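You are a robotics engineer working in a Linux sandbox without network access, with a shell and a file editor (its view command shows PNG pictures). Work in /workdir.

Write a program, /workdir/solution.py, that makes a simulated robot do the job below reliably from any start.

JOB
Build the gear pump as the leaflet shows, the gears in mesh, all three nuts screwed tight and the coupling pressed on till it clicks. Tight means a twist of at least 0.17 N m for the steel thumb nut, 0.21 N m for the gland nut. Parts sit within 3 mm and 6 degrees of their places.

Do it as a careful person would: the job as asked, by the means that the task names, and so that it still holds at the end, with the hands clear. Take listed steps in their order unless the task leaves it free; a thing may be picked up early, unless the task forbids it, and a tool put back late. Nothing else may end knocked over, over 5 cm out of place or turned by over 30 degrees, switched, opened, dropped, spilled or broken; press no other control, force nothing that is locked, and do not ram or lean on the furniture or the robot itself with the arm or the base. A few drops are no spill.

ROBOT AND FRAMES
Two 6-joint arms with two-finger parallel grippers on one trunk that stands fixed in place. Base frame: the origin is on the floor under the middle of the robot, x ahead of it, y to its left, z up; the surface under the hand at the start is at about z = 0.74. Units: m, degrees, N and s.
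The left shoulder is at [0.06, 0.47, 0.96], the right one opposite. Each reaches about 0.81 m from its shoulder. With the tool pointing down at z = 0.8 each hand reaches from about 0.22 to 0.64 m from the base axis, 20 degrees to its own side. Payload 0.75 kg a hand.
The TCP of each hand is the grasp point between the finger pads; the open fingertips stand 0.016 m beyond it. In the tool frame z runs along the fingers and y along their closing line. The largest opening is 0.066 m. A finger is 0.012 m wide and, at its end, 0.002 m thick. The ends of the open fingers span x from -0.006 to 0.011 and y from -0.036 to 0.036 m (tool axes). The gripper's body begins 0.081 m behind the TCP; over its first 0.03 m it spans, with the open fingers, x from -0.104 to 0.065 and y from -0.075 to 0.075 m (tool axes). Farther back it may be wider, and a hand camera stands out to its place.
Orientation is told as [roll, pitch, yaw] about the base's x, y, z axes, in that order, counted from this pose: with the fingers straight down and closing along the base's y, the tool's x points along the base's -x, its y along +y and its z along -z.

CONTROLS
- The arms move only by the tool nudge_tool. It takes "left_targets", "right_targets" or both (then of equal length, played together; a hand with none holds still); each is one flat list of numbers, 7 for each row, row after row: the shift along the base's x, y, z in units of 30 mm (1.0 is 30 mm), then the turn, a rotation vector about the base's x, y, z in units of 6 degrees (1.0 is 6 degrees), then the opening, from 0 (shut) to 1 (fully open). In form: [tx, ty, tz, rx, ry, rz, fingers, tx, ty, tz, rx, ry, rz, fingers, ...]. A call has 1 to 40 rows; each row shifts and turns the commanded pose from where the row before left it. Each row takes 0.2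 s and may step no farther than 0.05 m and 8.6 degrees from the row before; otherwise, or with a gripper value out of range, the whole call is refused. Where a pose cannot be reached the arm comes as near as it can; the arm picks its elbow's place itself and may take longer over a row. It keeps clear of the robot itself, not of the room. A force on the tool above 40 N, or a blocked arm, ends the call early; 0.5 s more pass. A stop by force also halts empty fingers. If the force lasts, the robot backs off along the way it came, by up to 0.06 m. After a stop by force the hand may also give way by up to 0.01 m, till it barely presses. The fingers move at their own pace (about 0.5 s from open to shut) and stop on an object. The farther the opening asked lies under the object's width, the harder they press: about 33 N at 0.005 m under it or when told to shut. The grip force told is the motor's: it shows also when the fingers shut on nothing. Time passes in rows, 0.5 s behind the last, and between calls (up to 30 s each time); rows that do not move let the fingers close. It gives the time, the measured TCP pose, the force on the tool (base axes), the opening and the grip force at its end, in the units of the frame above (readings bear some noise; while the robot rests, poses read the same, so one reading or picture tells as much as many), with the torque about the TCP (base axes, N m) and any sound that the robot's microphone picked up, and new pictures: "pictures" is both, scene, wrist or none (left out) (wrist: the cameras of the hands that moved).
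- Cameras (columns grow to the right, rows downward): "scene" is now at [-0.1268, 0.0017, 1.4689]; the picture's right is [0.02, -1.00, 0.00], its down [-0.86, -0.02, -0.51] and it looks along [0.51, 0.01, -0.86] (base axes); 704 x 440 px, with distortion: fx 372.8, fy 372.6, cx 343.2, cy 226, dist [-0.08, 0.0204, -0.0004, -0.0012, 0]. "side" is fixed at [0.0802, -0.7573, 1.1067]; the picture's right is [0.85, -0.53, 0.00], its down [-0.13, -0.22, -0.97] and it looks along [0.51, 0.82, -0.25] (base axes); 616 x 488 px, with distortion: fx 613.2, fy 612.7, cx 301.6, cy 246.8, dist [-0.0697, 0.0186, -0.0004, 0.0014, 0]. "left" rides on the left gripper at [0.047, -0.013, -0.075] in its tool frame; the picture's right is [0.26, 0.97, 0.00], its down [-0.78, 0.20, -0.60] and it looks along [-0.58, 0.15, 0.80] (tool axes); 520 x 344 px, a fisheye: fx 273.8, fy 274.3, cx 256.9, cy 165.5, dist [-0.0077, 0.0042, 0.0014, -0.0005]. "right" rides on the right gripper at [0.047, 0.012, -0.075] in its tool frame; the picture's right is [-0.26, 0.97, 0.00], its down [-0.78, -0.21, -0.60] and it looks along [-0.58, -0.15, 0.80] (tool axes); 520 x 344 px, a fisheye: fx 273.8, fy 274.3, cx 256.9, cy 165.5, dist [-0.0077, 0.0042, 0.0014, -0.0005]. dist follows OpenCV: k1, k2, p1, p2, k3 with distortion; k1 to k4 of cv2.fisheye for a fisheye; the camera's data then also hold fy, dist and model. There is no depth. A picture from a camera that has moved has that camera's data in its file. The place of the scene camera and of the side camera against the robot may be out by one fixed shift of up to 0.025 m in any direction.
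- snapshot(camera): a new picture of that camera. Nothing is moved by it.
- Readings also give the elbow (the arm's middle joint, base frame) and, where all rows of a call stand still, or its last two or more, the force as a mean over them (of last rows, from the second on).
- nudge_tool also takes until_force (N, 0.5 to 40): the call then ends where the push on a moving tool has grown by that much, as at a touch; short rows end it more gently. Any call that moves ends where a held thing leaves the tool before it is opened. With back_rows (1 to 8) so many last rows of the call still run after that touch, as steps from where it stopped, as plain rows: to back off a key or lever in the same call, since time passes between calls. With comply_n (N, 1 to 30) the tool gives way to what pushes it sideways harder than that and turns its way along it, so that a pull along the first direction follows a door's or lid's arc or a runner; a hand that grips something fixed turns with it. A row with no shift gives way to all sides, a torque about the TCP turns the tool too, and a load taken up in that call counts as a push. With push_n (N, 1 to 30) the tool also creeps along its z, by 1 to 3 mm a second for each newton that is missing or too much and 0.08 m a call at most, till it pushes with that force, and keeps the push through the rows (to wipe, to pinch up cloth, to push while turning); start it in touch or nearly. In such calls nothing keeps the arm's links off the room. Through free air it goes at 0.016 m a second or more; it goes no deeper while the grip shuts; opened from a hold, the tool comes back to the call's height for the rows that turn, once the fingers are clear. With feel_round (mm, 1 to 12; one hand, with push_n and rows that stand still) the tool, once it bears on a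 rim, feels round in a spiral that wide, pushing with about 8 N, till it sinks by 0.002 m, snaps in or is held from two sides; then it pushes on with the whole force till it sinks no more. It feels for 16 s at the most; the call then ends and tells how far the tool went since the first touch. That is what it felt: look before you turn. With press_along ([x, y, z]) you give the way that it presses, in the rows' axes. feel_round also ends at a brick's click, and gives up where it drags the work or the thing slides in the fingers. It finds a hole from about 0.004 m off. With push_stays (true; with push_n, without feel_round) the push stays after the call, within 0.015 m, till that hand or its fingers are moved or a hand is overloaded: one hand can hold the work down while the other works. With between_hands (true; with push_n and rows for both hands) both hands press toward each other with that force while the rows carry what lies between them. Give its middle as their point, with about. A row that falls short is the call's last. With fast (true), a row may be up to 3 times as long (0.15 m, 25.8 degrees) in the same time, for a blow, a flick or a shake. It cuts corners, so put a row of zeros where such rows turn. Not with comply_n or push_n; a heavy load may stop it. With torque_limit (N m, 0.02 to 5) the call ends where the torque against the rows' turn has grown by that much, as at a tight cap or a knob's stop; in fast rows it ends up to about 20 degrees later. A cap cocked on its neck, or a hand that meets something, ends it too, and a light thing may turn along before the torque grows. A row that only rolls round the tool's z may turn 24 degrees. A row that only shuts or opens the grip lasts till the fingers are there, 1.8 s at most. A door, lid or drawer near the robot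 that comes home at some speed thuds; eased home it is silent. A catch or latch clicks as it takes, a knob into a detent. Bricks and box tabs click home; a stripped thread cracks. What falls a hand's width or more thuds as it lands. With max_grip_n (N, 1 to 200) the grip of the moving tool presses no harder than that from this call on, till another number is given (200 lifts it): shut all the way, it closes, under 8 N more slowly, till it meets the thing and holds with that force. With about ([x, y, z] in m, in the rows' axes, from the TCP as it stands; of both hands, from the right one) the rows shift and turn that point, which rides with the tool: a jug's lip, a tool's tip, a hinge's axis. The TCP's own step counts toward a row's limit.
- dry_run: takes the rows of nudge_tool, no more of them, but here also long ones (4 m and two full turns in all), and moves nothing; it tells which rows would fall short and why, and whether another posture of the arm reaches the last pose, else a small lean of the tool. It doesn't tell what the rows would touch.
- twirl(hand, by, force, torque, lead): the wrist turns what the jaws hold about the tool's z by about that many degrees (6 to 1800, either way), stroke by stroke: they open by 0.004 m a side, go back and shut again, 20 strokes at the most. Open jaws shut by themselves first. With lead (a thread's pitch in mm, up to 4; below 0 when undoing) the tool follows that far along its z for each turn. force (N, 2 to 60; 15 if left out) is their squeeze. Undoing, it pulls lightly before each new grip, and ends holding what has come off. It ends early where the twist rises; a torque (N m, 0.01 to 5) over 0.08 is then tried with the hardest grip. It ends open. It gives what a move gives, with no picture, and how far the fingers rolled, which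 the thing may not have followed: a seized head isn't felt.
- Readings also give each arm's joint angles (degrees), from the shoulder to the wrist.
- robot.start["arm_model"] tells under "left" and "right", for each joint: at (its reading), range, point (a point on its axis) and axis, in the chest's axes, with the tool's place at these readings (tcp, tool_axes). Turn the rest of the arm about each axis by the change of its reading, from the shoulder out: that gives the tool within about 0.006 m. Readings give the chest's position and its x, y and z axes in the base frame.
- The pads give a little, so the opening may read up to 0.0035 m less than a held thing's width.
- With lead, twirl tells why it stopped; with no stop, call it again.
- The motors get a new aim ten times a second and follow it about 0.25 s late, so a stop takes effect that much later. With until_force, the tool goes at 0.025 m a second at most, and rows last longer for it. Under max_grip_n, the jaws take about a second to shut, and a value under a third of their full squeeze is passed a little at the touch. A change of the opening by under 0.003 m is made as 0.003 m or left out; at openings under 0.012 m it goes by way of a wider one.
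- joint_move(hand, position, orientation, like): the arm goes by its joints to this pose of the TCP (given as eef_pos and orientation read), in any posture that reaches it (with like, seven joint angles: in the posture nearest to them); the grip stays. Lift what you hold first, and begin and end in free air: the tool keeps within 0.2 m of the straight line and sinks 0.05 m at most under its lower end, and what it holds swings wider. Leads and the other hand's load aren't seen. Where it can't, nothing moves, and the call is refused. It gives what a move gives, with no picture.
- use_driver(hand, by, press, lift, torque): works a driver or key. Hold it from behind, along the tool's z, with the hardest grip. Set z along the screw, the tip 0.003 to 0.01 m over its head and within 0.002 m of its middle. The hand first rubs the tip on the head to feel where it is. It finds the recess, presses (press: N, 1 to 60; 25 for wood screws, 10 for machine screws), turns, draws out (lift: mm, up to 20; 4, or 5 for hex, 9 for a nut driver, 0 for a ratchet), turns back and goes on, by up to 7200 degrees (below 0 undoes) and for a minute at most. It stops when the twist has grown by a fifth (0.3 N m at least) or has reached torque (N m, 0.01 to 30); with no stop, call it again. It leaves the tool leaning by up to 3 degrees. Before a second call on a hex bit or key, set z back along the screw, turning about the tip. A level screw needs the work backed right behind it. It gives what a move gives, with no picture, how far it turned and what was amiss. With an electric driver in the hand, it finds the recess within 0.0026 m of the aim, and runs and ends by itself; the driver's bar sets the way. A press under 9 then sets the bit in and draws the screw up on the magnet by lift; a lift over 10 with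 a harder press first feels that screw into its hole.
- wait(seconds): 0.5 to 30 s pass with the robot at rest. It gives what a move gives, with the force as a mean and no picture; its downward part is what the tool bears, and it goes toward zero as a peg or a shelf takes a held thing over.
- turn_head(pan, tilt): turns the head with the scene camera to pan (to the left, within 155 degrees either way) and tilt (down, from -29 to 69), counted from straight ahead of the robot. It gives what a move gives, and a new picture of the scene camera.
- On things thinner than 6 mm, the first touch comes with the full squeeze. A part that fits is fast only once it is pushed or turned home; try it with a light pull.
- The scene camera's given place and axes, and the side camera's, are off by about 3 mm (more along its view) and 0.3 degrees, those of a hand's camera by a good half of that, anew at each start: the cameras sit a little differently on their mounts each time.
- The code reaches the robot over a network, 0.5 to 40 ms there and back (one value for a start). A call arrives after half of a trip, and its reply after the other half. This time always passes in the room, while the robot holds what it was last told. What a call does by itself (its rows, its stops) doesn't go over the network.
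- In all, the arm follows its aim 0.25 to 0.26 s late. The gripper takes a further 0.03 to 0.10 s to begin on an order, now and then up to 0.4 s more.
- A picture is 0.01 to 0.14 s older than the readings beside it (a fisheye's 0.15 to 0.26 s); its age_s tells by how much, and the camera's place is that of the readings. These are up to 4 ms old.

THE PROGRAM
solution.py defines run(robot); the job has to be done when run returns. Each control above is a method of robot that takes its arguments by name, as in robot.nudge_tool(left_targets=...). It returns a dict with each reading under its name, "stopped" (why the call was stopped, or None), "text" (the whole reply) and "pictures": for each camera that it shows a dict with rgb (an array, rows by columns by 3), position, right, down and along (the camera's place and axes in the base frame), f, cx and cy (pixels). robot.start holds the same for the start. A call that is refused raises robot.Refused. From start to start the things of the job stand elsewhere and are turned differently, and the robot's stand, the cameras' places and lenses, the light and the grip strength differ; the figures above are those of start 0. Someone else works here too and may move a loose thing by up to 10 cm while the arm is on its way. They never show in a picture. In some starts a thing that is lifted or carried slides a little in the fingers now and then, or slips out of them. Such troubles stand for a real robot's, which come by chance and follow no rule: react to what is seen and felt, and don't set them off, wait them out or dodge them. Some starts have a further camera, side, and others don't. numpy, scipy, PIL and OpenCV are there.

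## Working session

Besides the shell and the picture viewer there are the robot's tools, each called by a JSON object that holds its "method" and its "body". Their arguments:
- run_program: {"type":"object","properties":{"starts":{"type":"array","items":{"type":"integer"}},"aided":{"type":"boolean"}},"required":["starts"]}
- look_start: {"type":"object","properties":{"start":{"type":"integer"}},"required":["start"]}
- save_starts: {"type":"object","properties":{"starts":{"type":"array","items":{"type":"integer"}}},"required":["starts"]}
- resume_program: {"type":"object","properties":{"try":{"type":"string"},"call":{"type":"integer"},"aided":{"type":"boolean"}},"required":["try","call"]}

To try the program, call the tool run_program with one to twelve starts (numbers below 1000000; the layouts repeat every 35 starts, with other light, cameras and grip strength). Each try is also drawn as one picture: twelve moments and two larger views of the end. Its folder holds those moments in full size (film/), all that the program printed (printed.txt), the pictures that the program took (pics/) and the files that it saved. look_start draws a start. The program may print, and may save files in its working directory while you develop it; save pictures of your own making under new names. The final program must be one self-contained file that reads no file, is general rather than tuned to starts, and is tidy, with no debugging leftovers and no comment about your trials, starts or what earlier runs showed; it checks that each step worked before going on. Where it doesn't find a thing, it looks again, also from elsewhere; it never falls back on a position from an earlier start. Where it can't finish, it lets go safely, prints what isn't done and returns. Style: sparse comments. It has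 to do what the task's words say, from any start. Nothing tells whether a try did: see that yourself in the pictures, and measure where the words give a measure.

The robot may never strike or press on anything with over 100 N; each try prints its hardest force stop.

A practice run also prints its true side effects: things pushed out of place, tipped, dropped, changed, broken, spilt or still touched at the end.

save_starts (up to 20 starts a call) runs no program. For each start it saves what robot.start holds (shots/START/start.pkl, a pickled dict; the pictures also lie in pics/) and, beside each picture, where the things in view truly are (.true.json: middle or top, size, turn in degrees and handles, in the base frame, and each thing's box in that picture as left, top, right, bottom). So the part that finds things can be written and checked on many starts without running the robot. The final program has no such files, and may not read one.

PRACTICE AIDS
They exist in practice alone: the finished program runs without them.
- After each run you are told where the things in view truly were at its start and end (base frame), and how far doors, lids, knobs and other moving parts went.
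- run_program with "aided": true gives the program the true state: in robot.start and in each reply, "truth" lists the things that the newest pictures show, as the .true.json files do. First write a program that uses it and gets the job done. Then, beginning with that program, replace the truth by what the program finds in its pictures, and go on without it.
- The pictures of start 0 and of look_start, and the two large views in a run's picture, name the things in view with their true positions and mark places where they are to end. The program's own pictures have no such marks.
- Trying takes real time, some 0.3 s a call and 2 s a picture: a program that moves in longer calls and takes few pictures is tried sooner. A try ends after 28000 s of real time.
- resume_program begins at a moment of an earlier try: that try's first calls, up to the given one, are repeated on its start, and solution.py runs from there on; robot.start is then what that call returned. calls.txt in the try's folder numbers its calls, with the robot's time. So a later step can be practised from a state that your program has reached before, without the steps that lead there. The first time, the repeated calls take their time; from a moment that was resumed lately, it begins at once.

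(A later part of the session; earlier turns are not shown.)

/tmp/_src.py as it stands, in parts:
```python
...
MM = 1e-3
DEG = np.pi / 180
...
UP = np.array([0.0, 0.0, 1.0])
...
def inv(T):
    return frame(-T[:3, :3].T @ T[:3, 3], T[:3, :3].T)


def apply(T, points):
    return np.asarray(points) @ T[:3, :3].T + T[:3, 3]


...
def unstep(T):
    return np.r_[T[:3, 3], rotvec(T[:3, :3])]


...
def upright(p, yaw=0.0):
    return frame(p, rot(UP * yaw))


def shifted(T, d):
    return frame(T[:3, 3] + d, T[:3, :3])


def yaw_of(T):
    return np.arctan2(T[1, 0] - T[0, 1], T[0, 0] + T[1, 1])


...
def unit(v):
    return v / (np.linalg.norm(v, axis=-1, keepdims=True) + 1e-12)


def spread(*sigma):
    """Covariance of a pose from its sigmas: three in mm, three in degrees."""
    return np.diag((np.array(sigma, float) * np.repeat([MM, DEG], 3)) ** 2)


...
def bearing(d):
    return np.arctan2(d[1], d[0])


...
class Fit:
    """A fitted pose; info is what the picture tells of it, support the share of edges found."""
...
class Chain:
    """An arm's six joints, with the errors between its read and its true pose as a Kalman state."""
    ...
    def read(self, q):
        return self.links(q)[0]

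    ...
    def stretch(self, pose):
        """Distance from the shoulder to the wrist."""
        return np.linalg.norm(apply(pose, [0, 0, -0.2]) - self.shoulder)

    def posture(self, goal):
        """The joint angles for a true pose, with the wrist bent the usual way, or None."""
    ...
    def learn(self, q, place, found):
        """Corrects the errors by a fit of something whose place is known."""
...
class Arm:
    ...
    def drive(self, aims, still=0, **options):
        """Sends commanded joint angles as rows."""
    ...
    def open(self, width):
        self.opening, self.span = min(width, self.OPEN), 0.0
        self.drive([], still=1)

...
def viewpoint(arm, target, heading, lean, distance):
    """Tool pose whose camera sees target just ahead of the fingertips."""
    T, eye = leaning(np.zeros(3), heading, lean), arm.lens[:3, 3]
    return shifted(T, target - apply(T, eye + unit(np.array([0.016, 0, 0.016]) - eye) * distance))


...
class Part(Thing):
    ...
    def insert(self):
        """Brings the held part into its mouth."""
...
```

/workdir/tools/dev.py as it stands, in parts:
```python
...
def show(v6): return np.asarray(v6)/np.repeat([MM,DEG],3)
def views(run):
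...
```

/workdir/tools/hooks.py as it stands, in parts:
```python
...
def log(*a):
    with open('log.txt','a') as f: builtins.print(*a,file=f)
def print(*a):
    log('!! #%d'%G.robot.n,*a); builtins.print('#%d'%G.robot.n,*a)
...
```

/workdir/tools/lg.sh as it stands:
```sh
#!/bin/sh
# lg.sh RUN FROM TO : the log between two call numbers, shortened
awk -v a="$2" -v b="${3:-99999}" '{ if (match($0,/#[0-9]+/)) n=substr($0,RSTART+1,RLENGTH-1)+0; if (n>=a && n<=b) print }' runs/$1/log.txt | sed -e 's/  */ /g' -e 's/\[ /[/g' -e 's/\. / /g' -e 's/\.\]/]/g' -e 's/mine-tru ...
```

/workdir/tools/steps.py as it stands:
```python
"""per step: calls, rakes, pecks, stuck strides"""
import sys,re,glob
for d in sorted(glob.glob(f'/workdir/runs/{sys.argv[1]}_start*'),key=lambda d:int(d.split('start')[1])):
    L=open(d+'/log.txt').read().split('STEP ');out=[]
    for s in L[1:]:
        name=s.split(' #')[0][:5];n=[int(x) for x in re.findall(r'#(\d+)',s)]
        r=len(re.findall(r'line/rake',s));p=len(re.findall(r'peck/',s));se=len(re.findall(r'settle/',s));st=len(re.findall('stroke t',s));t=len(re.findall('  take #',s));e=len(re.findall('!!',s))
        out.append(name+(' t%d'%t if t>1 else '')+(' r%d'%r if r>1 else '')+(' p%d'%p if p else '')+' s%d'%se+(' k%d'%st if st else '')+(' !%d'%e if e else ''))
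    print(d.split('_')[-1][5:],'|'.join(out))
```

```bash
cd /workdir && cat > tools/tw.py <<'E'
"""torque about the tool's roll axis at the ends of strokes"""
import re,pickle,sys,glob,numpy as np
np.set_printoptions(precision=2,suppress=True,linewidth=250)
def load(f):
    o=[];h=open(f,'rb')
    while 1:
        try:o.append(pickle.load(h))
        except EOFError:return o
for run in sys.argv[1:]:
  for dd in sorted(glob.glob(f'/workdir/runs/{run}*')):
    D={d['n']:d for d in load(dd+'/drive.pkl')}
    for b in open(dd+'/log.txt').read().split('STEP ')[1:]:
        if 'stroke t' in b:
            N=[int(n) for n in re.findall(r'#(\d+) stroke t',b)]
            t=np.array([-D[n]['pose'][:3,2]@D[n]['M']/-D[n]['pose'][2,2] for n in N])
            print(dd[-7:],b[:5],D[N[0]]['side'][0],'free %.3f sd %.3f'%(np.median(t[:9]),t[:9].std()),' '.join('%d'%(100*v) for v in (t-np.median(t[:9]))[-28:]))
E
python3 tools/tw.py 045
```

```text
_start1 thumb r free -0.206 sd 0.049 9 4 -1 0 0 -1 -2 3 0 11 13 20 19 22 24 22 25 27 21 25 26 29 27 26 25 25 19 26
_start1 thumb l free -0.087 sd 0.032 -2 -3 2 0 -1 6 -3 1 1 0 -7 3 -8 -3 3 -8 0 1 -3 4 0 26 38 25 33 31
_start1 gland l free -0.183 sd 0.044 6 0 -5 1 3 -9 0 -3 0 0 3 -2 -2 43 40 44 35 45
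_start2 thumb r free -0.195 sd 0.025 17 26 19 21 8 19 16 18 9 16 11 20 20 12 14 28 18 20 21 13 14 25 22 21 20 22 25 41
_start2 thumb l free -0.107 sd 0.051 -2 5 0 0 0 -6 -2 -4 -3 -6 -3 -7 1 -1 7 -5 12 30 24 17 22 20 34 30 26 34 36 26
_start2 gland l free -0.208 sd 0.037 0 4 3 0 -1 -6 24 19 24 20 18 18 34 27 19 16 14 18 26 28 16 22 21 22 24 26 26 22
_start3 thumb r free -0.151 sd 0.065 -2 4 17 0 2 3 0 0 9 31 20 16 21 17 16 26 25 26 17 23 23 25 23 19 38 25 23 30
_start3 thumb l free -0.159 sd 0.051 11 0 8 3 -1 0 0 -5 3 1 2 -3 1 0 -3 -2 0 11 3 -5 35 35 27 36 26 35
_start3 gland l free -0.249 sd 0.093 -9 0 -11 0 19 1 -8 -4 10 1 5 0 40 51 52 57 57
_start4 thumb r free -0.189 sd 0.044 -1 -3 0 3 -1 0 -6 -2 0 -2 11 -4 -3 -1 -5 0 -2 2 0 -11 3 -8 8 34 60 41 37 29
_start4 thumb l free -0.180 sd 0.027 -1 2 1 -3 -3 -4 2 0 2 0 -4 0 3 3 -1 2 0 -7 0 0 -4 45 43 36 35 46
_start4 gland l free -0.242 sd 0.058 -4 0 11 5 4 -4 2 -8 -3 -1 2 -7 6 54 66 61 61 71
_start6 thumb r free -0.176 sd 0.051 -1 -5 -3 -1 -1 5 -2 -6 2 -3 14 -7 -8 -5 -1 -1 2 0 -9 13 4 -9 4 22 36 26 23 25
_start6 thumb l free -0.151 sd 0.056 8 11 5 -7 0 -1 -2 5 0 0 12 5 9 4 -4 11 -2 7 0 6 4 25 25 30 36 32
_start6 gland l free -0.207 sd 0.051 0 0 7 11 -5 -2 6 1 -1 4 18 8 1 56 49 43 35 37
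```

```bash
cd /workdir && tail -5 runs/045_start7/log.txt | cut -c1-220; tail -4 runs/045_start9/log.txt | cut -c1-220; cat tools/dev.py; cat tools/mock2.py | head -80; cat tools/plancheck.py
```

```text
    fit #22 jig [-0.1  0.1  0.4 -0.1  0.1  0. ] 0.89 359 pic 6 ok
    fit #28 jig [ 5.7 -4.4 -2.8  1.2  0.8  2.2] 0.93 446 pic 7 ok
!! #28 stopped: the left arm can't reach a pose
!! #31 not done: bush, bush, dowel pin, dowel pin, gear case, drive gear, idler gear, cover, thumb nut, thumb nut, seal, gland nut, coupling
END #31 t62
    fit #10 jig [ 13.  -19.7 -10.   -4.6   1.7   2.7] 0.81 323 pic 2 ok
!! #10 stopped: the right arm can't reach a pose
!! #12 not done: bush, bush, dowel pin, dowel pin, gear case, drive gear, idler gear, cover, thumb nut, thumb nut, seal, gland nut, coupling
END #12 t28
import sys,pickle,glob,json,os
sys.path.insert(0,'/workdir/tools')
def load_src(pattern='[a-y]_*.py'):
    g={}
    code=''.join(open(f).read() for f in sorted(glob.glob('/workdir/src/'+pattern)))
    open('/tmp/_src.py','w').write(code)
    exec(compile(code,'/tmp/_src.py','exec'),g);return g
globals().update({k:v for k,v in load_src().items() if not k.startswith('__')})
from PIL import Image
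np.set_printoptions(precision=2,suppress=True,linewidth=200)
def bright(v): return (255*(v.rgb/max(120,np.percentile(v.rgb,98))).clip(0,1)**.7).astype(np.uint8)
def draw(v,items,scale=2,crop=None,mask=True,text=''):
    im=bright(v)
    if mask: im[v.free==0]=(im[v.free==0]*[.8,.8,1]).astype(np.uint8)
    x0,y0,x1,y1=crop or (0,0,im.shape[1],im.shape[0])
    im=cv2.resize(im[y0:y1,x0:x1],None,fx=scale,fy=scale,interpolation=cv2.INTER_CUBIC)
    for it in items:
        pose,things=it[:2];screens=it[2] if len(it)>2 else ()
        T=inv(v.pose)@pose;o=Outline(v,T,things,[(s,inv(pose)@p) for s,p in screens])
        if not len(o):continue
        off,q=o.match(v,1.5)
        for u,a,b in zip(o.uv,off,q):
            c=(0,255,0) if abs(a)<.8 and b>.4 else (255,0,0)
            p=((u-[x0,y0])+.5)*scale-.5
            cv2.circle(im,(int(p[0]*16),int(p[1]*16)),int(8*max(1,scale*.5)),c,-1,cv2.LINE_AA,4)
    cv2.putText(im,text,(3,14),0,.5,(255,255,0),1,cv2.LINE_AA)
    return im
def sheet(ims,cols,out='/workdir/pics/m.png'):
    h=max(i.shape[0] for i in ims);w=max(i.shape[1] for i in ims);rows=(len(ims)+cols-1)//cols
    M=np.zeros((rows*h,cols*w,3),np.uint8)
    for k,i in enumerate(ims):M[k//cols*h:k//cols*h+i.shape[0],k%cols*w:k%cols*w+i.shape[1]]=i
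    Image.fromarray(M).save(out)
def show(v6): return np.asarray(v6)/np.repeat([MM,DEG],3)
def views(run):
    ims={}
    for f in glob.glob(f'/workdir/runs/{run}/pics/*.png'):
        rgb=np.array(Image.open(f).convert('RGB'));ims[int(rgb.sum(dtype=float))]=f
    out=[];fh=open(f'/workdir/runs/{run}/views.pkl','rb')
    while True:
        try:m=pickle.load(fh)
        except EOFError:break
        f=ims.get(m['sum'])
        if f is None:continue
        def make(f=f,m=m):
            p=json.load(open(f[:-4]+'.json'));p['rgb']=np.array(Image.open(f).convert('RGB'));v=View(p);v.pose=m['pose']
            if 'lens' in m:
                for hull in finger_hulls(m['width']):v.cover(apply(inv(m['lens']),hull))
            return v
        m['view']=make;m['file']=f;out.append(m)
    return out
def stream(f):
    out=[];fh=open(f,'rb')
    while True:
        try:out.append(pickle.load(fh))
        except EOFError:return out
"""kinematic stand-in with all fits stubbed as good, only to catch crashes"""
import sys,os,pickle,json,numpy as np
src=open('/workdir/tools/mock.py').read()
src=src[:src.index("m=Mock()")].replace("g=runpy.run_path('/workdir/solution.py')","g={'__name__':'sol'};exec(compile(open('/workdir/solution.py').read(),'/workdir/solution.py','exec'),g)")
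src=src.replace('s.w[h]=max(r[6]*.066,float(os.environ.get("W",.007)))','s.w[h]=max(r[6]*.066,getattr(g["G"].job.bench,h).span)')
exec(src)
for f in('log.txt','views.pkl','drive.pkl'):
    if os.path.exists(f):os.remove(f)
real=g['_fit']
def fake(view,guess,cov,things,*a,**k):
    if not view.fisheye:return real(view,guess,cov,things,*a,**k)
    return g['Fit'](guess,np.linalg.inv(g['spread'](.3,.3,.3,.1,.1,.1)),.8,100)
g['_fit']=fake
m=Mock()
def survey(s,sight,parts):
    T=list(st['truth'])
    for p in parts:
        t=next(t for t in T if t['name']==g['TRUE'].get(p.name,p.name));T.remove(t)
        if p.pose is None:p.pose=g['shifted'](g['upright']([*t['centre'][:2],.74],np.radians(t['yaw']+90)),s.jig.pose[:3,3]-[.575,.03,.74])
g['Bench'].survey=survey
g['Survey'].board=lambda s,k:np.array([[.70+.2*z,y,.74+z] for y in np.arange(-.02,.36,.006) for z in np.arange(0,.27,.01)])
g['G'].pics=False
_n=m.nudge_tool
def n(**k):
    r=_n(**k)
    if g['G'].job.bench.left.push>14:r['text']='heard: snap'
    for h in('left','right'):r[h+'_moment']=[0,0,.4 if len(g['G'].job.todo or [])and isinstance(g['G'].job.todo[0],g['Nut']) and m.t%400>250 else .05]
    return r
m.nudge_tool=n
g['run'](m)
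import sys;sys.path.insert(0,'/workdir/tools')
import os,dev,time,json,pickle
g=dev.load_src();globals().update({k:v for k,v in g.items() if not k.startswith('__')})
np.set_printoptions(precision=2,suppress=True,linewidth=220)
TRUE={'bush':'carbon bush','cover':'pump cover','thumb nut':'steel thumb nut','seal':'shaft seal','coupling':'shaft coupling'}
class R:
    Refused=KeyError
def one(n,move=0,verbose=False):
    r=R();r.start=pickle.load(open(f'/workdir/shots/{n}/start.pkl','rb'));T=json.load(open(f'/workdir/shots/{n}/pics/000_scene.true.json'))['things']
    job=Job(r);B=job.bench;B.jig.pose=upright([.575,.03,.74]);B.rack.pose=upright([.585,.2845,.74])
    class S:
        def board(s,k):return np.array([[.665+.2*z,y,TABLE+z] for y in np.arange(-.02,.36,.006) for z in np.arange(0,.27,.01)])
    B.find_fixtures=lambda:S();B.survey=B.calibrate=B.refresh=lambda *a:None;job.see_rack=lambda:None
    job.prepare();T=list(T);out=[]
    for p in job.todo:
        t=next((t for t in T if t['name']==TRUE.get(p.name,p.name)),None)
        if p.loose:
            if t is None:print(n,'no truth',p.name);return
            T.remove(t);p.pose=upright([*t['centre'][:2],.74],(t['yaw']+90)*DEG)
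        elif isinstance(p,Gear):p.pose=p.pose@upright([0,0,0],-7*DEG)
    while job.todo:
        p=job.todo[0];t0=time.time();os.environ.get('PL') or job.share_out(p);s=p.name[:5]
        try:
            if os.environ.get('PL') and not isinstance(p,Plate):p.pose=p.seat;Part.finish(p)
            elif isinstance(p,Plate):
                L=[];A=B.right;last=[]
                def tb(a,g):L.append('g%d,%d'%g[1:]);p.held=np.eye(4)
                def fo(ps,**k):last[:]=ps[-1:]
                def lv():L.append('drag%d,%d'%(np.linalg.norm(last[0][:3,3]-p.pose[:3,3])/MM,(yaw_of(last[0])-yaw_of(p.pose))/DEG));p.pose=last[0];p.held=None
                def pd(g):L.append('to %d,%d,%d'%(*g[:2,3]/MM,round(yaw_of(g)/DEG)));p.pose=g;p.held=None
                p.take_by,p.lift,p.leave,p.put_down,A.follow,A.carry=tb,lambda:None,lv,pd,fo,lambda *a:None
                for _ in range(4):
                    if not p.ready():p.relay(A)
                s+=' '+' '.join(L)+('' if p.ready() else ' FAIL')
                p.pose=p.seat;p.finish()
            else:
                if isinstance(p,IdlerGear):p.seat=upright(p.seat[:3,3],(n*7%36)*DEG)
                if p.plan(p.pose)[0]==np.inf and p.loose:
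                    def take(arm,h,lean):p.carrier=arm
                    def put(g):p.pose=g
                    p.facing=lambda pt,h,l:upright(pt)
                    p.take,p.lift,p.put_down=take,lambda:None,put;p.relay();s+=' relay %s %s'%(p.carrier.side[0],p.pose[:2,3])
                c,lean,h1,h2=p.plan(p.pose)
                s+=' %.1f'%c+(' l%d t%d p%d'%(round(lean/DEG),h1/DEG,h2/DEG) if c<np.inf and verbose else '')
                if isinstance(p,Nut):p.lean=lean;s+=' sw%s'%(p.sweep()/DEG).round() if verbose else ''
                p.pose=p.seat;Part.finish(p)
        except Trouble as e:s+=' FAIL %s'%e;p.pose=p.seat;p.loose=False
        dt=time.time()-t0
        out.append(s+(' [%.0fs]'%dt if dt>4 else ''));job.todo.pop(0)
    print(n,' | '.join(out),flush=True)
for n in sys.argv[1:]:one(int(n),verbose=len(sys.argv)<5)
```

```bash
cd /workdir && cat > /tmp/t1.py <<'E'
import sys;sys.path.insert(0,'/workdir/tools')
from dev import *
import dev
for s in (7,9):
    V=views(f'045_start{s}'); st=pickle.load(open(f'/workdir/shots/{s}/start.pkl','rb'))
    print(open(f'/workdir/runs/045_start{s}/log.txt').readline())
    m=V[-1]; side=m['side']; C=Chain(st,side); place=V[0]['found']; place=upright([*place[:2,3],.74],yaw_of(place))
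    print(side,m['q']/DEG,show(unstep(place)))
    C.learn(m['q'],place,Fit(m['found'],np.linalg.inv(spread(.3,.3,.3,.1,.1,.1))))
    print(C.error[:6]/DEG,C.error[8:11]/MM)
    class A: lens=m['lens'];chain=C
    sd=np.sign(C.shoulder[1]);point=apply(place,UP*.03)
    for turn, lean, distance in ((0, 8, 0.22), (30, 14, 0.2), (-32, 20, 0.19), (0, -8, 0.2), (0, 30, 0.17)):
        g=viewpoint(A,point,bearing(point-C.shoulder)+sd*turn*DEG,lean*DEG,distance);s0=C.stretch(g)
        while C.stretch(g)>.594: g=shifted(g,unit(C.shoulder-g[:3,3])*[1,1,0]*.002)
        q=C.posture(g);print(round(s0,3),None if q is None else q/DEG, np.linalg.norm(apply(g,[0,0,-.2])-C.shoulder-C.error[8:11]))
E
python3 /tmp/t1.py
```

```text
    fit #7 fixtures [ 3.3  1.  -3.3  0.   0.   0. ] 0.92 134 pic 1 jig [568.8  42.5 740.    0.    0.    0. ] rack [579.1 297.6 740.    0.    0.    0.6] shift [0.   0.   3.28]

left [41.43 53.71 34.97 -0.4  83.36  1.5 ] [568.84  42.53 740.     0.     0.     0.  ]
[-0.08 -0.25 -0.04  0.72 -1.06 -2.37] [-9.16 13.48 -3.01]
0.61 None 0.6085052487762898
0.603 None 0.6093210032479199
0.569 [ 35.31  54.54  41.93  12.    69.26 -37.67] 0.5841645046559892
0.702 None 0.6090488716744126
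0.517 [41.61 44.86 67.99 -1.9  38.64  4.47] 0.5329142718235153
    fit #7 fixtures [ 5.1 -0.7 -4.7  0.   0.  -0.2] 0.93 136 pic 1 jig [560.1  31.8 740.    0.    0.   -0.2] rack [572.3 286.8 740.    0.    0.    0.1] shift [0.   0.   4.72]

right [46.77 54.23 34.16 -0.1  84.12  1.52] [560.08  31.83 740.     0.     0.    -0.19]
[ 0.39 -0.42 -0.29  1.3  -3.65  3.5 ] [-19.9   -7.59  -6.25]
0.653 None 0.6130534687094191
0.647 None 0.6118290257520682
0.612 None 0.6132345476229669
0.745 None 0.612929410722933
0.562 [44.38 57.74 43.47 -1.33 53.35 -3.46] 0.5821784366222406
```

```bash
cd /workdir && python3 tools/steps.py 045; grep -n STEP runs/045_start0/log.txt; tools/lg.sh 045_start0 40 100 | grep -v survey | head -90
```

```text
0 bush r42 s0 !9
1 bush s0|bush s0|dowel r3 s9|dowel s4|gear  t2 s6|drive s3|idler s2|cover t4 p5 s9 !1|thumb s3 k49|thumb s2 k26|seal s6|gland t2 s4 k18|coupl s0 !1
2 bush t2 s0 !1|bush s0|dowel s2|dowel s2|gear  t2 s5|drive s3|idler s3|cover t3 p2 s13|thumb s1 k59|thumb s1 k32|seal s5|gland t2 s4 k34|coupl s1 !1
3 bush s1|bush s0|dowel s2|dowel s1|gear  t2 p2 s7|drive s3|idler s3|cover t3 p8 s17|thumb s1 k81|thumb t2 s2 k26 !1|seal s14|gland t2 s6 k17|coupl s0 !1
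4 bush s0|bush s0|dowel s6|dowel s2|gear  t2 p2 s6|drive s2|idler s2|cover t3 p2 s11|thumb s1 k36|thumb s2 k26|seal s7|gland s5 k18|coupl s1 !1
5 bush s0|bush s0|dowel s2|dowel s1|gear  t3 p4 s6 !1|drive s2|idler s2|cover t8 s0 !9
6 bush s0|bush s0|dowel r2 s4|dowel s1|gear  t4 p2 s6 !1|drive s2|idler s3|cover t3 p5 s8|thumb s1 k35|thumb s2 k26|seal s7|gland t2 s5 k18|coupl s4 !1
7 
8 bush r2 s1|bush s4|dowel r4 s6|dowel s3|gear  t2 p2 s8|drive s2|idler s3|cover t3 p4 s63 !9
9 
24:STEP bush #43 t75
 fit #40 jig [-0 0.2 -0 0.1 0.1 0 ] 0.86 316 pic 11 ok
 fit #43 spot drive gear [-0.2 -0.4 -0.2 -0 -0 28 ] 0.56 55 pic 12 ok T [10 334] foot 4 tilt 0 yaw -79.0 | d [-0.5 0.2 -1.2]
 fit #43 spot idler gear [-0 -0.4 -0.1 -0 -0 27.6] 0.54 47 pic 13 ok T [10 274] foot 4 tilt 0 yaw -79.0 | d [-0.4 0.3 -1.5]
 rack [9.6 255.2 -0.6 0.1 -0 -0 ] teeth [np.float64(-8.1), np.float64(-8.6)]
STEP bush #43 t75
 take #43 bush left heading -123 lean 42 put -26 [351 121 0]
 fit #47 spot bush [-0.3 0.9 -0.4 0 -0 0 ] 0.91 56 pic 14 ok T [-212 96] foot 0 tilt 0 yaw -54.0 | d [-0.8 -0.2 -0.6]
 fit #47 spot bush [-1.3 0.7 -0.4 0 -0 0 ] 0.92 48 pic 15 ok T [-159 57] foot 0 tilt 0 yaw -119.0 | d [-0.7 -0.3 -0.6]
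 fit #50 spot bush [-0.1 -0.2 0.3 0 -0 0 ] 0.78 63 pic 16 ok T [-212 96] foot 0 tilt 0 yaw -54.0 | d [-0.9 -0.4 -0.4]
 fit #52 spot bush [-0.1 0.1 -0.4 0 -0 0 ] 0.78 64 pic 17 ok T [-212 96] foot 0 tilt 0 yaw -54.0 | d [-1 -0.3 -0.8]
 shut #53 [0.1 -0.6 0.2] w 14.5 33.0
 fit #56 held bush [0.4 0.7 0.6 1.7 -0.9 -0 ] 0.94 52 pic 18 near 0.82 far 0.94 lean 44.0 T [-213 96] foot 50 tilt 0 yaw -53.0 | d [-0.1 0.9 -0.6]
 insert #56 bush
 #60 line/hover [-1.5 -1.1 30.4] [0.1 7.9 -0.3] F [1 -1 3]
 fit #61 jig [-0.6 -0.5 0.1 -0.1 -0.1 -0.1] 0.81 342 pic 19 ok
 fit #61 held bush [-0 0.1 -0.3 -1.9 1.1 0 ] 0.80 44 pic 20 near 0.80 far 0.79 lean 41.8 T [1 -13] foot 71 tilt 6 yaw 43.0 | d [-1.4 0.1 0.5]
 #62 line/insert [-4.8 -0.4 18.9] [-0 8 -0.2] F [-13 14 2]
 #63 line/hover [-5.2 -0.5 8.8] [0 8.3 -0.3] F [-10 8 2]
 fit #64 jig [-0 -0.3 -0.1 -0 0 -0 ] 0.80 352 pic 21 ok
 fit #64 held bush [-0.1 -0 -0 0.4 -0.3 0 ] 0.66 35 pic 22 near 0.66 far 0.65 lean 42.3 T [-3 -11] foot 49 tilt 9 yaw 43.0 | d [-0.6 -0.3 -0.4]
 #65 line/rake [-4.6 1.4 4 ] [0.2 8.3 -0.1] F [-4 4 3]
 #66 rake/insert [-1.9 -1.4 0 ] [-0.1 7.5 0.1] F [-12 12 5]
 #67 slide/rake [-1 -0.7 -0.2] [-0.2 7.4 0.2] F [-13 13 6]
 #68 slide/rake [0.6 -0.5 -0.2] [0.1 7.6 0.1] F [-21 20 10]
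 #69 slide/rake [1.9 -0.7 -0.3] [0.1 7.6 0 ] F [-20 18 9]
 #70 slide/rake [3.7 -0.4 -0.2] [0.1 7.4 0 ] F [-19 18 9]
 #71 line/rise [5.2 -0.9 9.5] [-0.1 7.3 0.2] F [7 -7 -6]
 #72 line/insert [-3.7 -0.3 16.6] [-0.1 8 0.2] F [16 -16 -4]
 #73 line/hover [-2.9 0.1 10.4] [0.2 7.8 -0.1] F [1 -1 4]
 fit #74 jig [0.3 0.2 0.1 0 0 0 ] 0.81 373 pic 23 ok
 fit #74 held bush [1.4 2.4 1.5 16.4 -10.3 -0.1] 0.59 29 pic 24 near 0.38 far 0.59 lean 61.6 T [-3 -11] foot 49 tilt 25 yaw 46.0 | d [-2.1 1 2 ]
 #75 line/rake [-5.7 -0.3 2.8] [-0.6 8.3 0.6] F [9 -10 -9]
 #76 rake/insert [-2.4 -0.6 0.7] [-0.2 7.9 0.2] F [-9 8 9]
 #77 slide/rake [0.2 -1.2 0.9] [-0.2 7.6 0 ] F [-8 7 7]
 #78 slide/rake [1.2 -1.4 0.9] [-0.2 7.5 0 ] F [-8 6 7]
 #79 slide/rake [2.3 -1.6 0.8] [-0.1 7.6 -0.1] F [-6 4 6]
 #80 slide/rake [3 -1.9 0.9] [-0.1 7.5 -0.2] F [-8 7 8]
 #81 line/rise [2.5 -1.3 5.6] [-0.1 7.9 -0.1] F [8 -8 -8]
 #82 line/insert [-3.7 1.6 17.7] [0 7.8 0.1] F [10 -10 -8]
 #83 line/hover [-4.1 1.6 10.8] [0.2 7.7 -0.1] F [-2 1 3]
 fit #84 jig [-0.3 -0.4 -0.1 -0 0.1 -0.1] 0.74 347 pic 25 ok
 fit #84 held bush [3 4.6 0.1 0.3 -0.3 0 ] 0.78 39 pic 26 near 0.66 far 0.78 lean 62.1 T [1 -11] foot 52 tilt 5 yaw 45.0 | d [-7.8 3.8 1.4]
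 #85 line/rake [-5.2 0.3 2.9] [0.2 8.1 -0 ] F [-7 8 6]
 #86 rake/insert [-1.2 -0.8 1.7] [0.2 7.7 -0.1] F [-6 7 7]
 #87 slide/rake [-0.2 -0.7 1.8] [-0.1 7.5 -0.2] F [-6 5 7]
 #88 slide/rake [0.6 -0.8 1.7] [-0.1 7.5 -0.3] F [-8 7 8]
 #89 slide/rake [2.3 -1.1 1.7] [-0.2 7.4 -0.3] F [-9 7 8]
 #90 slide/rake [2.9 -1 1.7] [-0.1 7.5 -0.5] F [-7 8 8]
 #91 line/rise [2.4 -1 6.4] [0 7.6 -0.4] F [8 -10 -9]
 #92 line/insert [-5.6 -1.5 16 ] [0.1 8 -0.4] F [9 -9 -8]
 #93 line/hover [-5.9 -0.7 10.2] [-0.1 7.9 0.1] F [-6 7 5]
 fit #94 jig [-0.4 0.1 -0.1 0.1 0.1 0.1] 0.73 343 pic 27 ok
 fit #94 held bush [-0.2 0.1 0 0.1 -0 -0 ] 0.74 36 pic 28 near 0.74 far 0.74 lean 62.2 T [4 -15] foot 50 tilt 5 yaw 45.0 | d [-8.3 3.9 1 ]
 #95 line/rake [-3.4 -1.9 4.8] [-0.1 7.8 -0.2] F [-5 5 6]
 #96 rake/insert [-0.4 -2 1.6] [-0.2 7.4 -0.3] F [-7 7 7]
 #97 slide/rake [-0.3 -2 1.7] [-0.2 7.5 -0.3] F [-6 6 8]
 #98 slide/rake [1.2 -2.5 1.6] [-0.1 7.4 -0.4] F [-8 8 8]
 #99 slide/rake [2.8 -2.5 1.8] [-0.2 7.3 -0.5] F [-3 2 6]
 #100 line/rise [0.5 -2 7.3] [-0.1 7.6 -0.6] F [9 -8 -9]
```

```bash
cd /workdir && grep STEP runs/045_start8/log.txt | head -5; grep STEP runs/045_start1/log.txt | head -5; python3 - <<'E'
import re
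for s in (8,1):
    b=open(f'runs/045_start{s}/log.txt').read().split('STEP ')[3]
    for l in b.split('\n'):
        if ' jig ' in l or 'line/insert' in l or 'line/hover' in l or 'line/rise' in l: continue
        print(re.sub(' +',' ',l).replace('[ ','[').replace('mine-true','d').replace('dowel pin','')[:170])
E
```

```text
STEP bush #44 t77
STEP bush #84 t132
STEP dowel pin #120 t177
STEP dowel pin #184 t260
STEP gear case #218 t309
STEP bush #43 t77
STEP bush #73 t119
STEP dowel pin #104 t162
STEP dowel pin #164 t243
STEP gear case #198 t291
 #120 t177
 take #120  left heading 38 lean 44 put -55 [565.9 206.6 0.3]
 fit #125 spot  [0.3 -0.7 -0.2 0. 0. 0. ] 0.22 7 pic 40 NO TRUE at [10. 172.] foot 2 tilt 0 yaw -90.0 | d [-1.4 2. -0.9]
 fit #128 spot  [-0.3 -0.9 -0.9 0. -0. -0. ] 0.49 22 pic 41 ok TRUE at [10. 172.] foot 2 tilt 0 yaw -90.0 | d [-1.7 1.2 -1.8]
 fit #130 spot  [-0. 0.1 0.2 0. 0. 0. ] 0.64 31 pic 42 ok TRUE at [10. 172.] foot 2 tilt 0 yaw -90.0 | d [-1.7 1.3 -1.5]
 shut #131 [1.1 -0.3 0.6] w 6.6 33.0
 fit #134 held  [-0.2 -0. -0.3 0.2 0.1 0. ] 0.50 19 pic 43 near 0.50 far 0.53 lean 44.0 TRUE at [9. 172.] foot 52 tilt 0 yaw -90.0 | d [-1.5 0.9 -1.5]
 insert #134 
 fit #139 held  [-0. -0. -0.1 0.3 0.1 0. ] 0.89 34 pic 45 near 0.89 far 0.89 lean 43.9 TRUE at [13. -34.] foot 69 tilt 4 yaw 177.0 | d [-0.4 -0.6 -0.2]
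 fit #142 held  [-0. 0. -0. 0.3 -0.1 0. ] 0.88 33 pic 47 near 0.88 far 0.88 lean 43.6 TRUE at [14. -34.] foot 54 tilt 4 yaw 177.0 | d [-0. -0.1 -0.4]
 #143 line/rake [-4.1 0.8 3.4] [-0. 4. 0.3] F [-13. 9. 2.]
 #144 rake/insert [-1.5 1.1 0.2] [0.2 3.7 -0.1] F [-8. 7. 4.]
 #145 slide/rake [-0.1 -0. -0.6] [0.2 3.6 -0.2] F [-14. 11. 4.]
 #146 slide/rake [0.9 -0.4 -0.5] [-0. 3.7 -0.1] F [-18. 14. 6.]
 #147 slide/rake [3.6 -0.1 -0.1] [0.1 3.6 -0. ] F [-18. 15. 6.]
 fit #151 held  [-0.4 -0.1 -0.5 -0.1 0.7 0. ] 0.75 30 pic 49 near 0.75 far 0.80 lean 44.2 TRUE at [10. -32.] foot 46 tilt 9 yaw 178.0 | d [0.2 -0.3 -1.4]
 #152 line/rake [-3.6 0.1 4.4] [-0.1 4. -0.2] F [2. -1. 3.]
 #153 rake/insert [-2.4 1.7 -0.5] [0. 3.8 0.2] F [-13. 10. 4.]
 #154 slide/rake [0.2 1.9 -0.1] [0.2 3.4 0.2] F [-14. 10. 4.]
 #155 slide/rake [1.2 1.5 -0.4] [0.2 3.5 0.3] F [-11. 10. 5.]
 #156 slide/rake [2.6 0.2 -0.6] [0.1 3.5 0.4] F [-16. 12. 6.]
 fit #160 held  [-0.3 -0. -0.2 0.2 0.5 0. ] 0.80 32 pic 51 near 0.80 far 0.80 lean 44.5 TRUE at [13. -34.] foot 51 tilt 8 yaw 178.0 | d [-0.7 0.2 -1.1]
 #161 line/rake [-1. 1.5 7. ] [0.2 3.4 0.2] F [4. -2. 2.]
 #162 rake/insert [-2.2 1.3 -0.5] [0. 4. 0.2] F [-13. 10. 4.]
 #163 slide/rake [-0.2 1.2 -0.5] [-0. 3.7 0.2] F [-7. 5. 4.]
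 #164 slide/rake [1.2 1.2 -0.6] [-0.1 3.6 0.3] F [-15. 12. 5.]
 #165 slide/rake [2.1 0.5 -0.5] [-0.2 3.7 0.3] F [-17. 13. 6.]
 #166 slide/rake [4.6 0.6 -0.4] [-0.1 3.5 0.4] F [-14. 11. 5.]
 fit #170 held  [-0.3 -0. -0.1 0.4 0.7 0. ] 0.82 33 pic 53 near 0.82 far 0.82 lean 44.8 TRUE at [12. -35.] foot 53 tilt 9 yaw 178.0 | d [0. 0.1 -1.3]
 #171 line/rake [-3.3 -1.8 3.2] [-0.3 4. 0.1] F [-9. 6. 1.]
 #172 rake/insert [-1.3 -1.2 -1. ] [-0.1 3.6 -0.1] F [-14. 9. 4.]
 #173 level/insert [1.3 0.1 -1.6] [0. -0.1 0.2] F [15. -11. -5.]
 #174 settle/insert [1.6 -0.7 -5.5] [0.1 -0.7 -0.3] F [8. -6. 2.]
 #175 settle/insert [1.4 -0.4 -7.2] [0. -0.4 0. ] F [-6. 3. 6.]
 #176 settle/insert [1.5 -0.5 -7.5] [0.1 -0.3 0. ] F [-4. 2. 6.]
 #177 settle/insert [1.5 -0.5 -7. ] [0.3 -0.9 0.1] F [18. -12. -6.]
 #178 settle/insert [1.6 -0.4 -7.9] [0.1 -0.5 1.1] F [3. -2. 5.]
 #179 settle/insert [1.6 -0.5 -7.9] [-0.1 -0.6 -0.9] F [-3. 3. 6.]
 fit #180 held  [-0.2 0.1 -0. 0.4 0.5 -0. ] 0.74 18 pic 54 near 0.74 far 0.72 lean 44.9 TRUE at [15. -37.] foot 34 tilt 5 yaw 177.0 | d [-0.6 -0.3 -1.2]
 release #180 
 fit #184 height  [-0.2 -0.2 0.8 0.1 -0.1 -0. ] 0.87 29 pic 56 -> 0.8 TRUE at [14. -36.] foot 28 tilt 0 yaw 167.0 | d [-0.2 0.2 0.8]

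 #104 t162
 take #104  left heading 32 lean 48 put -54 [588.3 191.7 0.1]
 fit #109 spot  [-0.2 -0.3 -0.1 0. -0. -0. ] 0.67 22 pic 36 ok TRUE at [10. 172.] foot 2 tilt 0 yaw -90.0 | d [0.5 0.2 -0.4]
 fit #112 spot  [-0.5 -0.2 0.2 -0. -0. 0. ] 0.70 35 pic 37 ok TRUE at [10. 172.] foot 2 tilt 0 yaw -90.0 | d [0. 0. -0.2]
 fit #114 spot  [-0.1 -0.1 0.3 -0. -0. 0. ] 0.79 41 pic 38 ok TRUE at [10. 172.] foot 2 tilt 0 yaw -90.0 | d [-0.1 -0.1 0.1]
 shut #115 [0.4 -0.2 0.1] w 6.8 33.0
 fit #118 held  [-0.2 -0. -0.1 0.1 0.2 -0. ] 0.87 31 pic 39 near 0.87 far 0.87 lean 48.2 TRUE at [10. 172.] foot 52 tilt 1 yaw -90.0 | d [0. -0. -0.6]
 insert #118 
 fit #123 held  [-0.2 -0. -0.3 -0. 0.3 0. ] 0.89 34 pic 41 near 0.89 far 0.93 lean 48.4 TRUE at [14. -35.] foot 68 tilt 3 yaw -174.0 | d [-0.8 0.2 -0.2]
 fit #126 held  [-0.1 -0. -0.3 0.1 0.2 0. ] 0.83 32 pic 43 near 0.83 far 0.81 lean 48.5 TRUE at [13. -35.] foot 50 tilt 3 yaw -174.0 | d [-1.2 0.4 0.2]
 #127 line/rake [-4.3 -1.4 3.7] [-0.2 4.3 -0.1] F [-1. -0. 4.]
 #128 rake/insert [-1.1 0.2 -0.4] [0. 3.8 0. ] F [-15. 10. 5.]
 #129 slide/rake [-0.4 0.2 -0.3] [-0.1 3.7 0.1] F [-16. 12. 6.]
 #130 slide/rake [1.1 0.2 -0.2] [-0.1 3.7 0.1] F [-17. 12. 6.]
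 #131 slide/rake [2.3 0.5 0. ] [-0.1 3.6 0.2] F [-18. 13. 8.]
 #132 slide/rake [4.9 0.7 0.2] [-0.1 3.5 0.2] F [-18. 13. 8.]
 fit #136 held  [-0.2 -0. -0.2 0.4 0.9 0.1] 0.84 34 pic 45 near 0.84 far 0.91 lean 49.0 TRUE at [12. -33.] foot 51 tilt 11 yaw -173.0 | d [0.3 -0.2 -0.6]
 #137 line/rake [-3.8 -0.3 3.6] [-0.2 4.2 0.1] F [-0. 0. 4.]
 #138 rake/insert [-0.5 -0.1 0.1] [0.2 3.4 -0.2] F [-9. 6. 5.]
 #139 slide/rake [1.3 0.5 -0.4] [0.2 3.2 -0.2] F [-13. 9. 5.]
 #140 slide/rake [2.4 -0. -2.3] [0.1 3.4 -0.2] F [-14. 8. 3.]
 #141 level/insert [2.3 -0.2 -2.7] [0.4 -0.5 -0.2] F [17. -13. -6.]
 #142 settle/insert [2.3 -0.2 -5.2] [0. -0.4 0.1] F [3. -2. 3.]
 #143 settle/insert [2.3 -0.2 -5.5] [0.1 -0.4 0.1] F [2. -2. 5.]
 #144 settle/insert [2.3 -0.3 -5.7] [0.3 -1. -0. ] F [19. -14. -8.]
 #145 settle/insert [2.1 -0.1 -6.4] [-0.1 -0.4 1. ] F [-5. 3. 7.]
 #146 settle/insert [2.1 -0.3 -6.5] [0.1 -0.7 -0.9] F [-2. 2. 5.]
 fit #147 held  [-0.1 0.1 0.2 0.3 0.5 -0. ] 0.78 18 pic 46 near 0.78 far 0.82 lean 49.3 TRUE at [15. -37.] foot 35 tilt 5 yaw -175.0 | d [-0.3 -0.5 -0.6]
 fit #151 held  [-0.2 -0.1 -0.3 0.1 0.5 0. ] 0.78 31 pic 48 near 0.78 far 0.79 lean 49.7 TRUE at [14. -33.] foot 52 tilt 7 yaw -174.0 | d [-0.1 -0.2 0.1]
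 #152 line/rake [-5.1 0.3 1.8] [0. 4.5 -0. ] F [-4. 3. 3.]
 #153 rake/insert [-0.6 0.2 -0.3] [-0. 3.7 -0.3] F [-6. 4. 4.]
 #154 slide/rake [-0.1 -0.2 -1.1] [-0.1 3.6 -0.3] F [-12. 8. 4.]
 #155 level/insert [0.4 -0.3 -5.2] [0.1 0.1 -0.1] F [13. -8. -5.]
 #156 settle/insert [0. -0.2 -7.6] [-0. -0.2 0.1] F [-0. 0. 4.]
 #157 settle/insert [0. -0.2 -10.5] [0. -0.1 -0. ] F [-7. 4. 6.]
 #158 settle/insert [0.1 -0.2 -11.9] [-0.1 -0.2 0. ] F [-8. 6. 6.]
 #159 settle/insert [0.3 -0. -12.8] [-0.1 -0.1 0.1] F [-9. 6. 8.]
 fit #160 held  [-0.1 0.1 -0.1 -0.8 1.4 0. ] 0.64 8 pic 49 near 0.52 far 0.64 lean 51.3 TRUE at [14. -36.] foot 28 tilt 3 yaw -174.0 | d [-0. -0. -0.2]
 release #160 
 fit #164 height  [0.1 -0.2 0.2 0.1 0. -0. ] 0.85 31 pic 51 -> 0.2 TRUE at [14. -36.] foot 28 tilt 0 yaw -174.0 | d [-0.2 -0.1 0.2]
```

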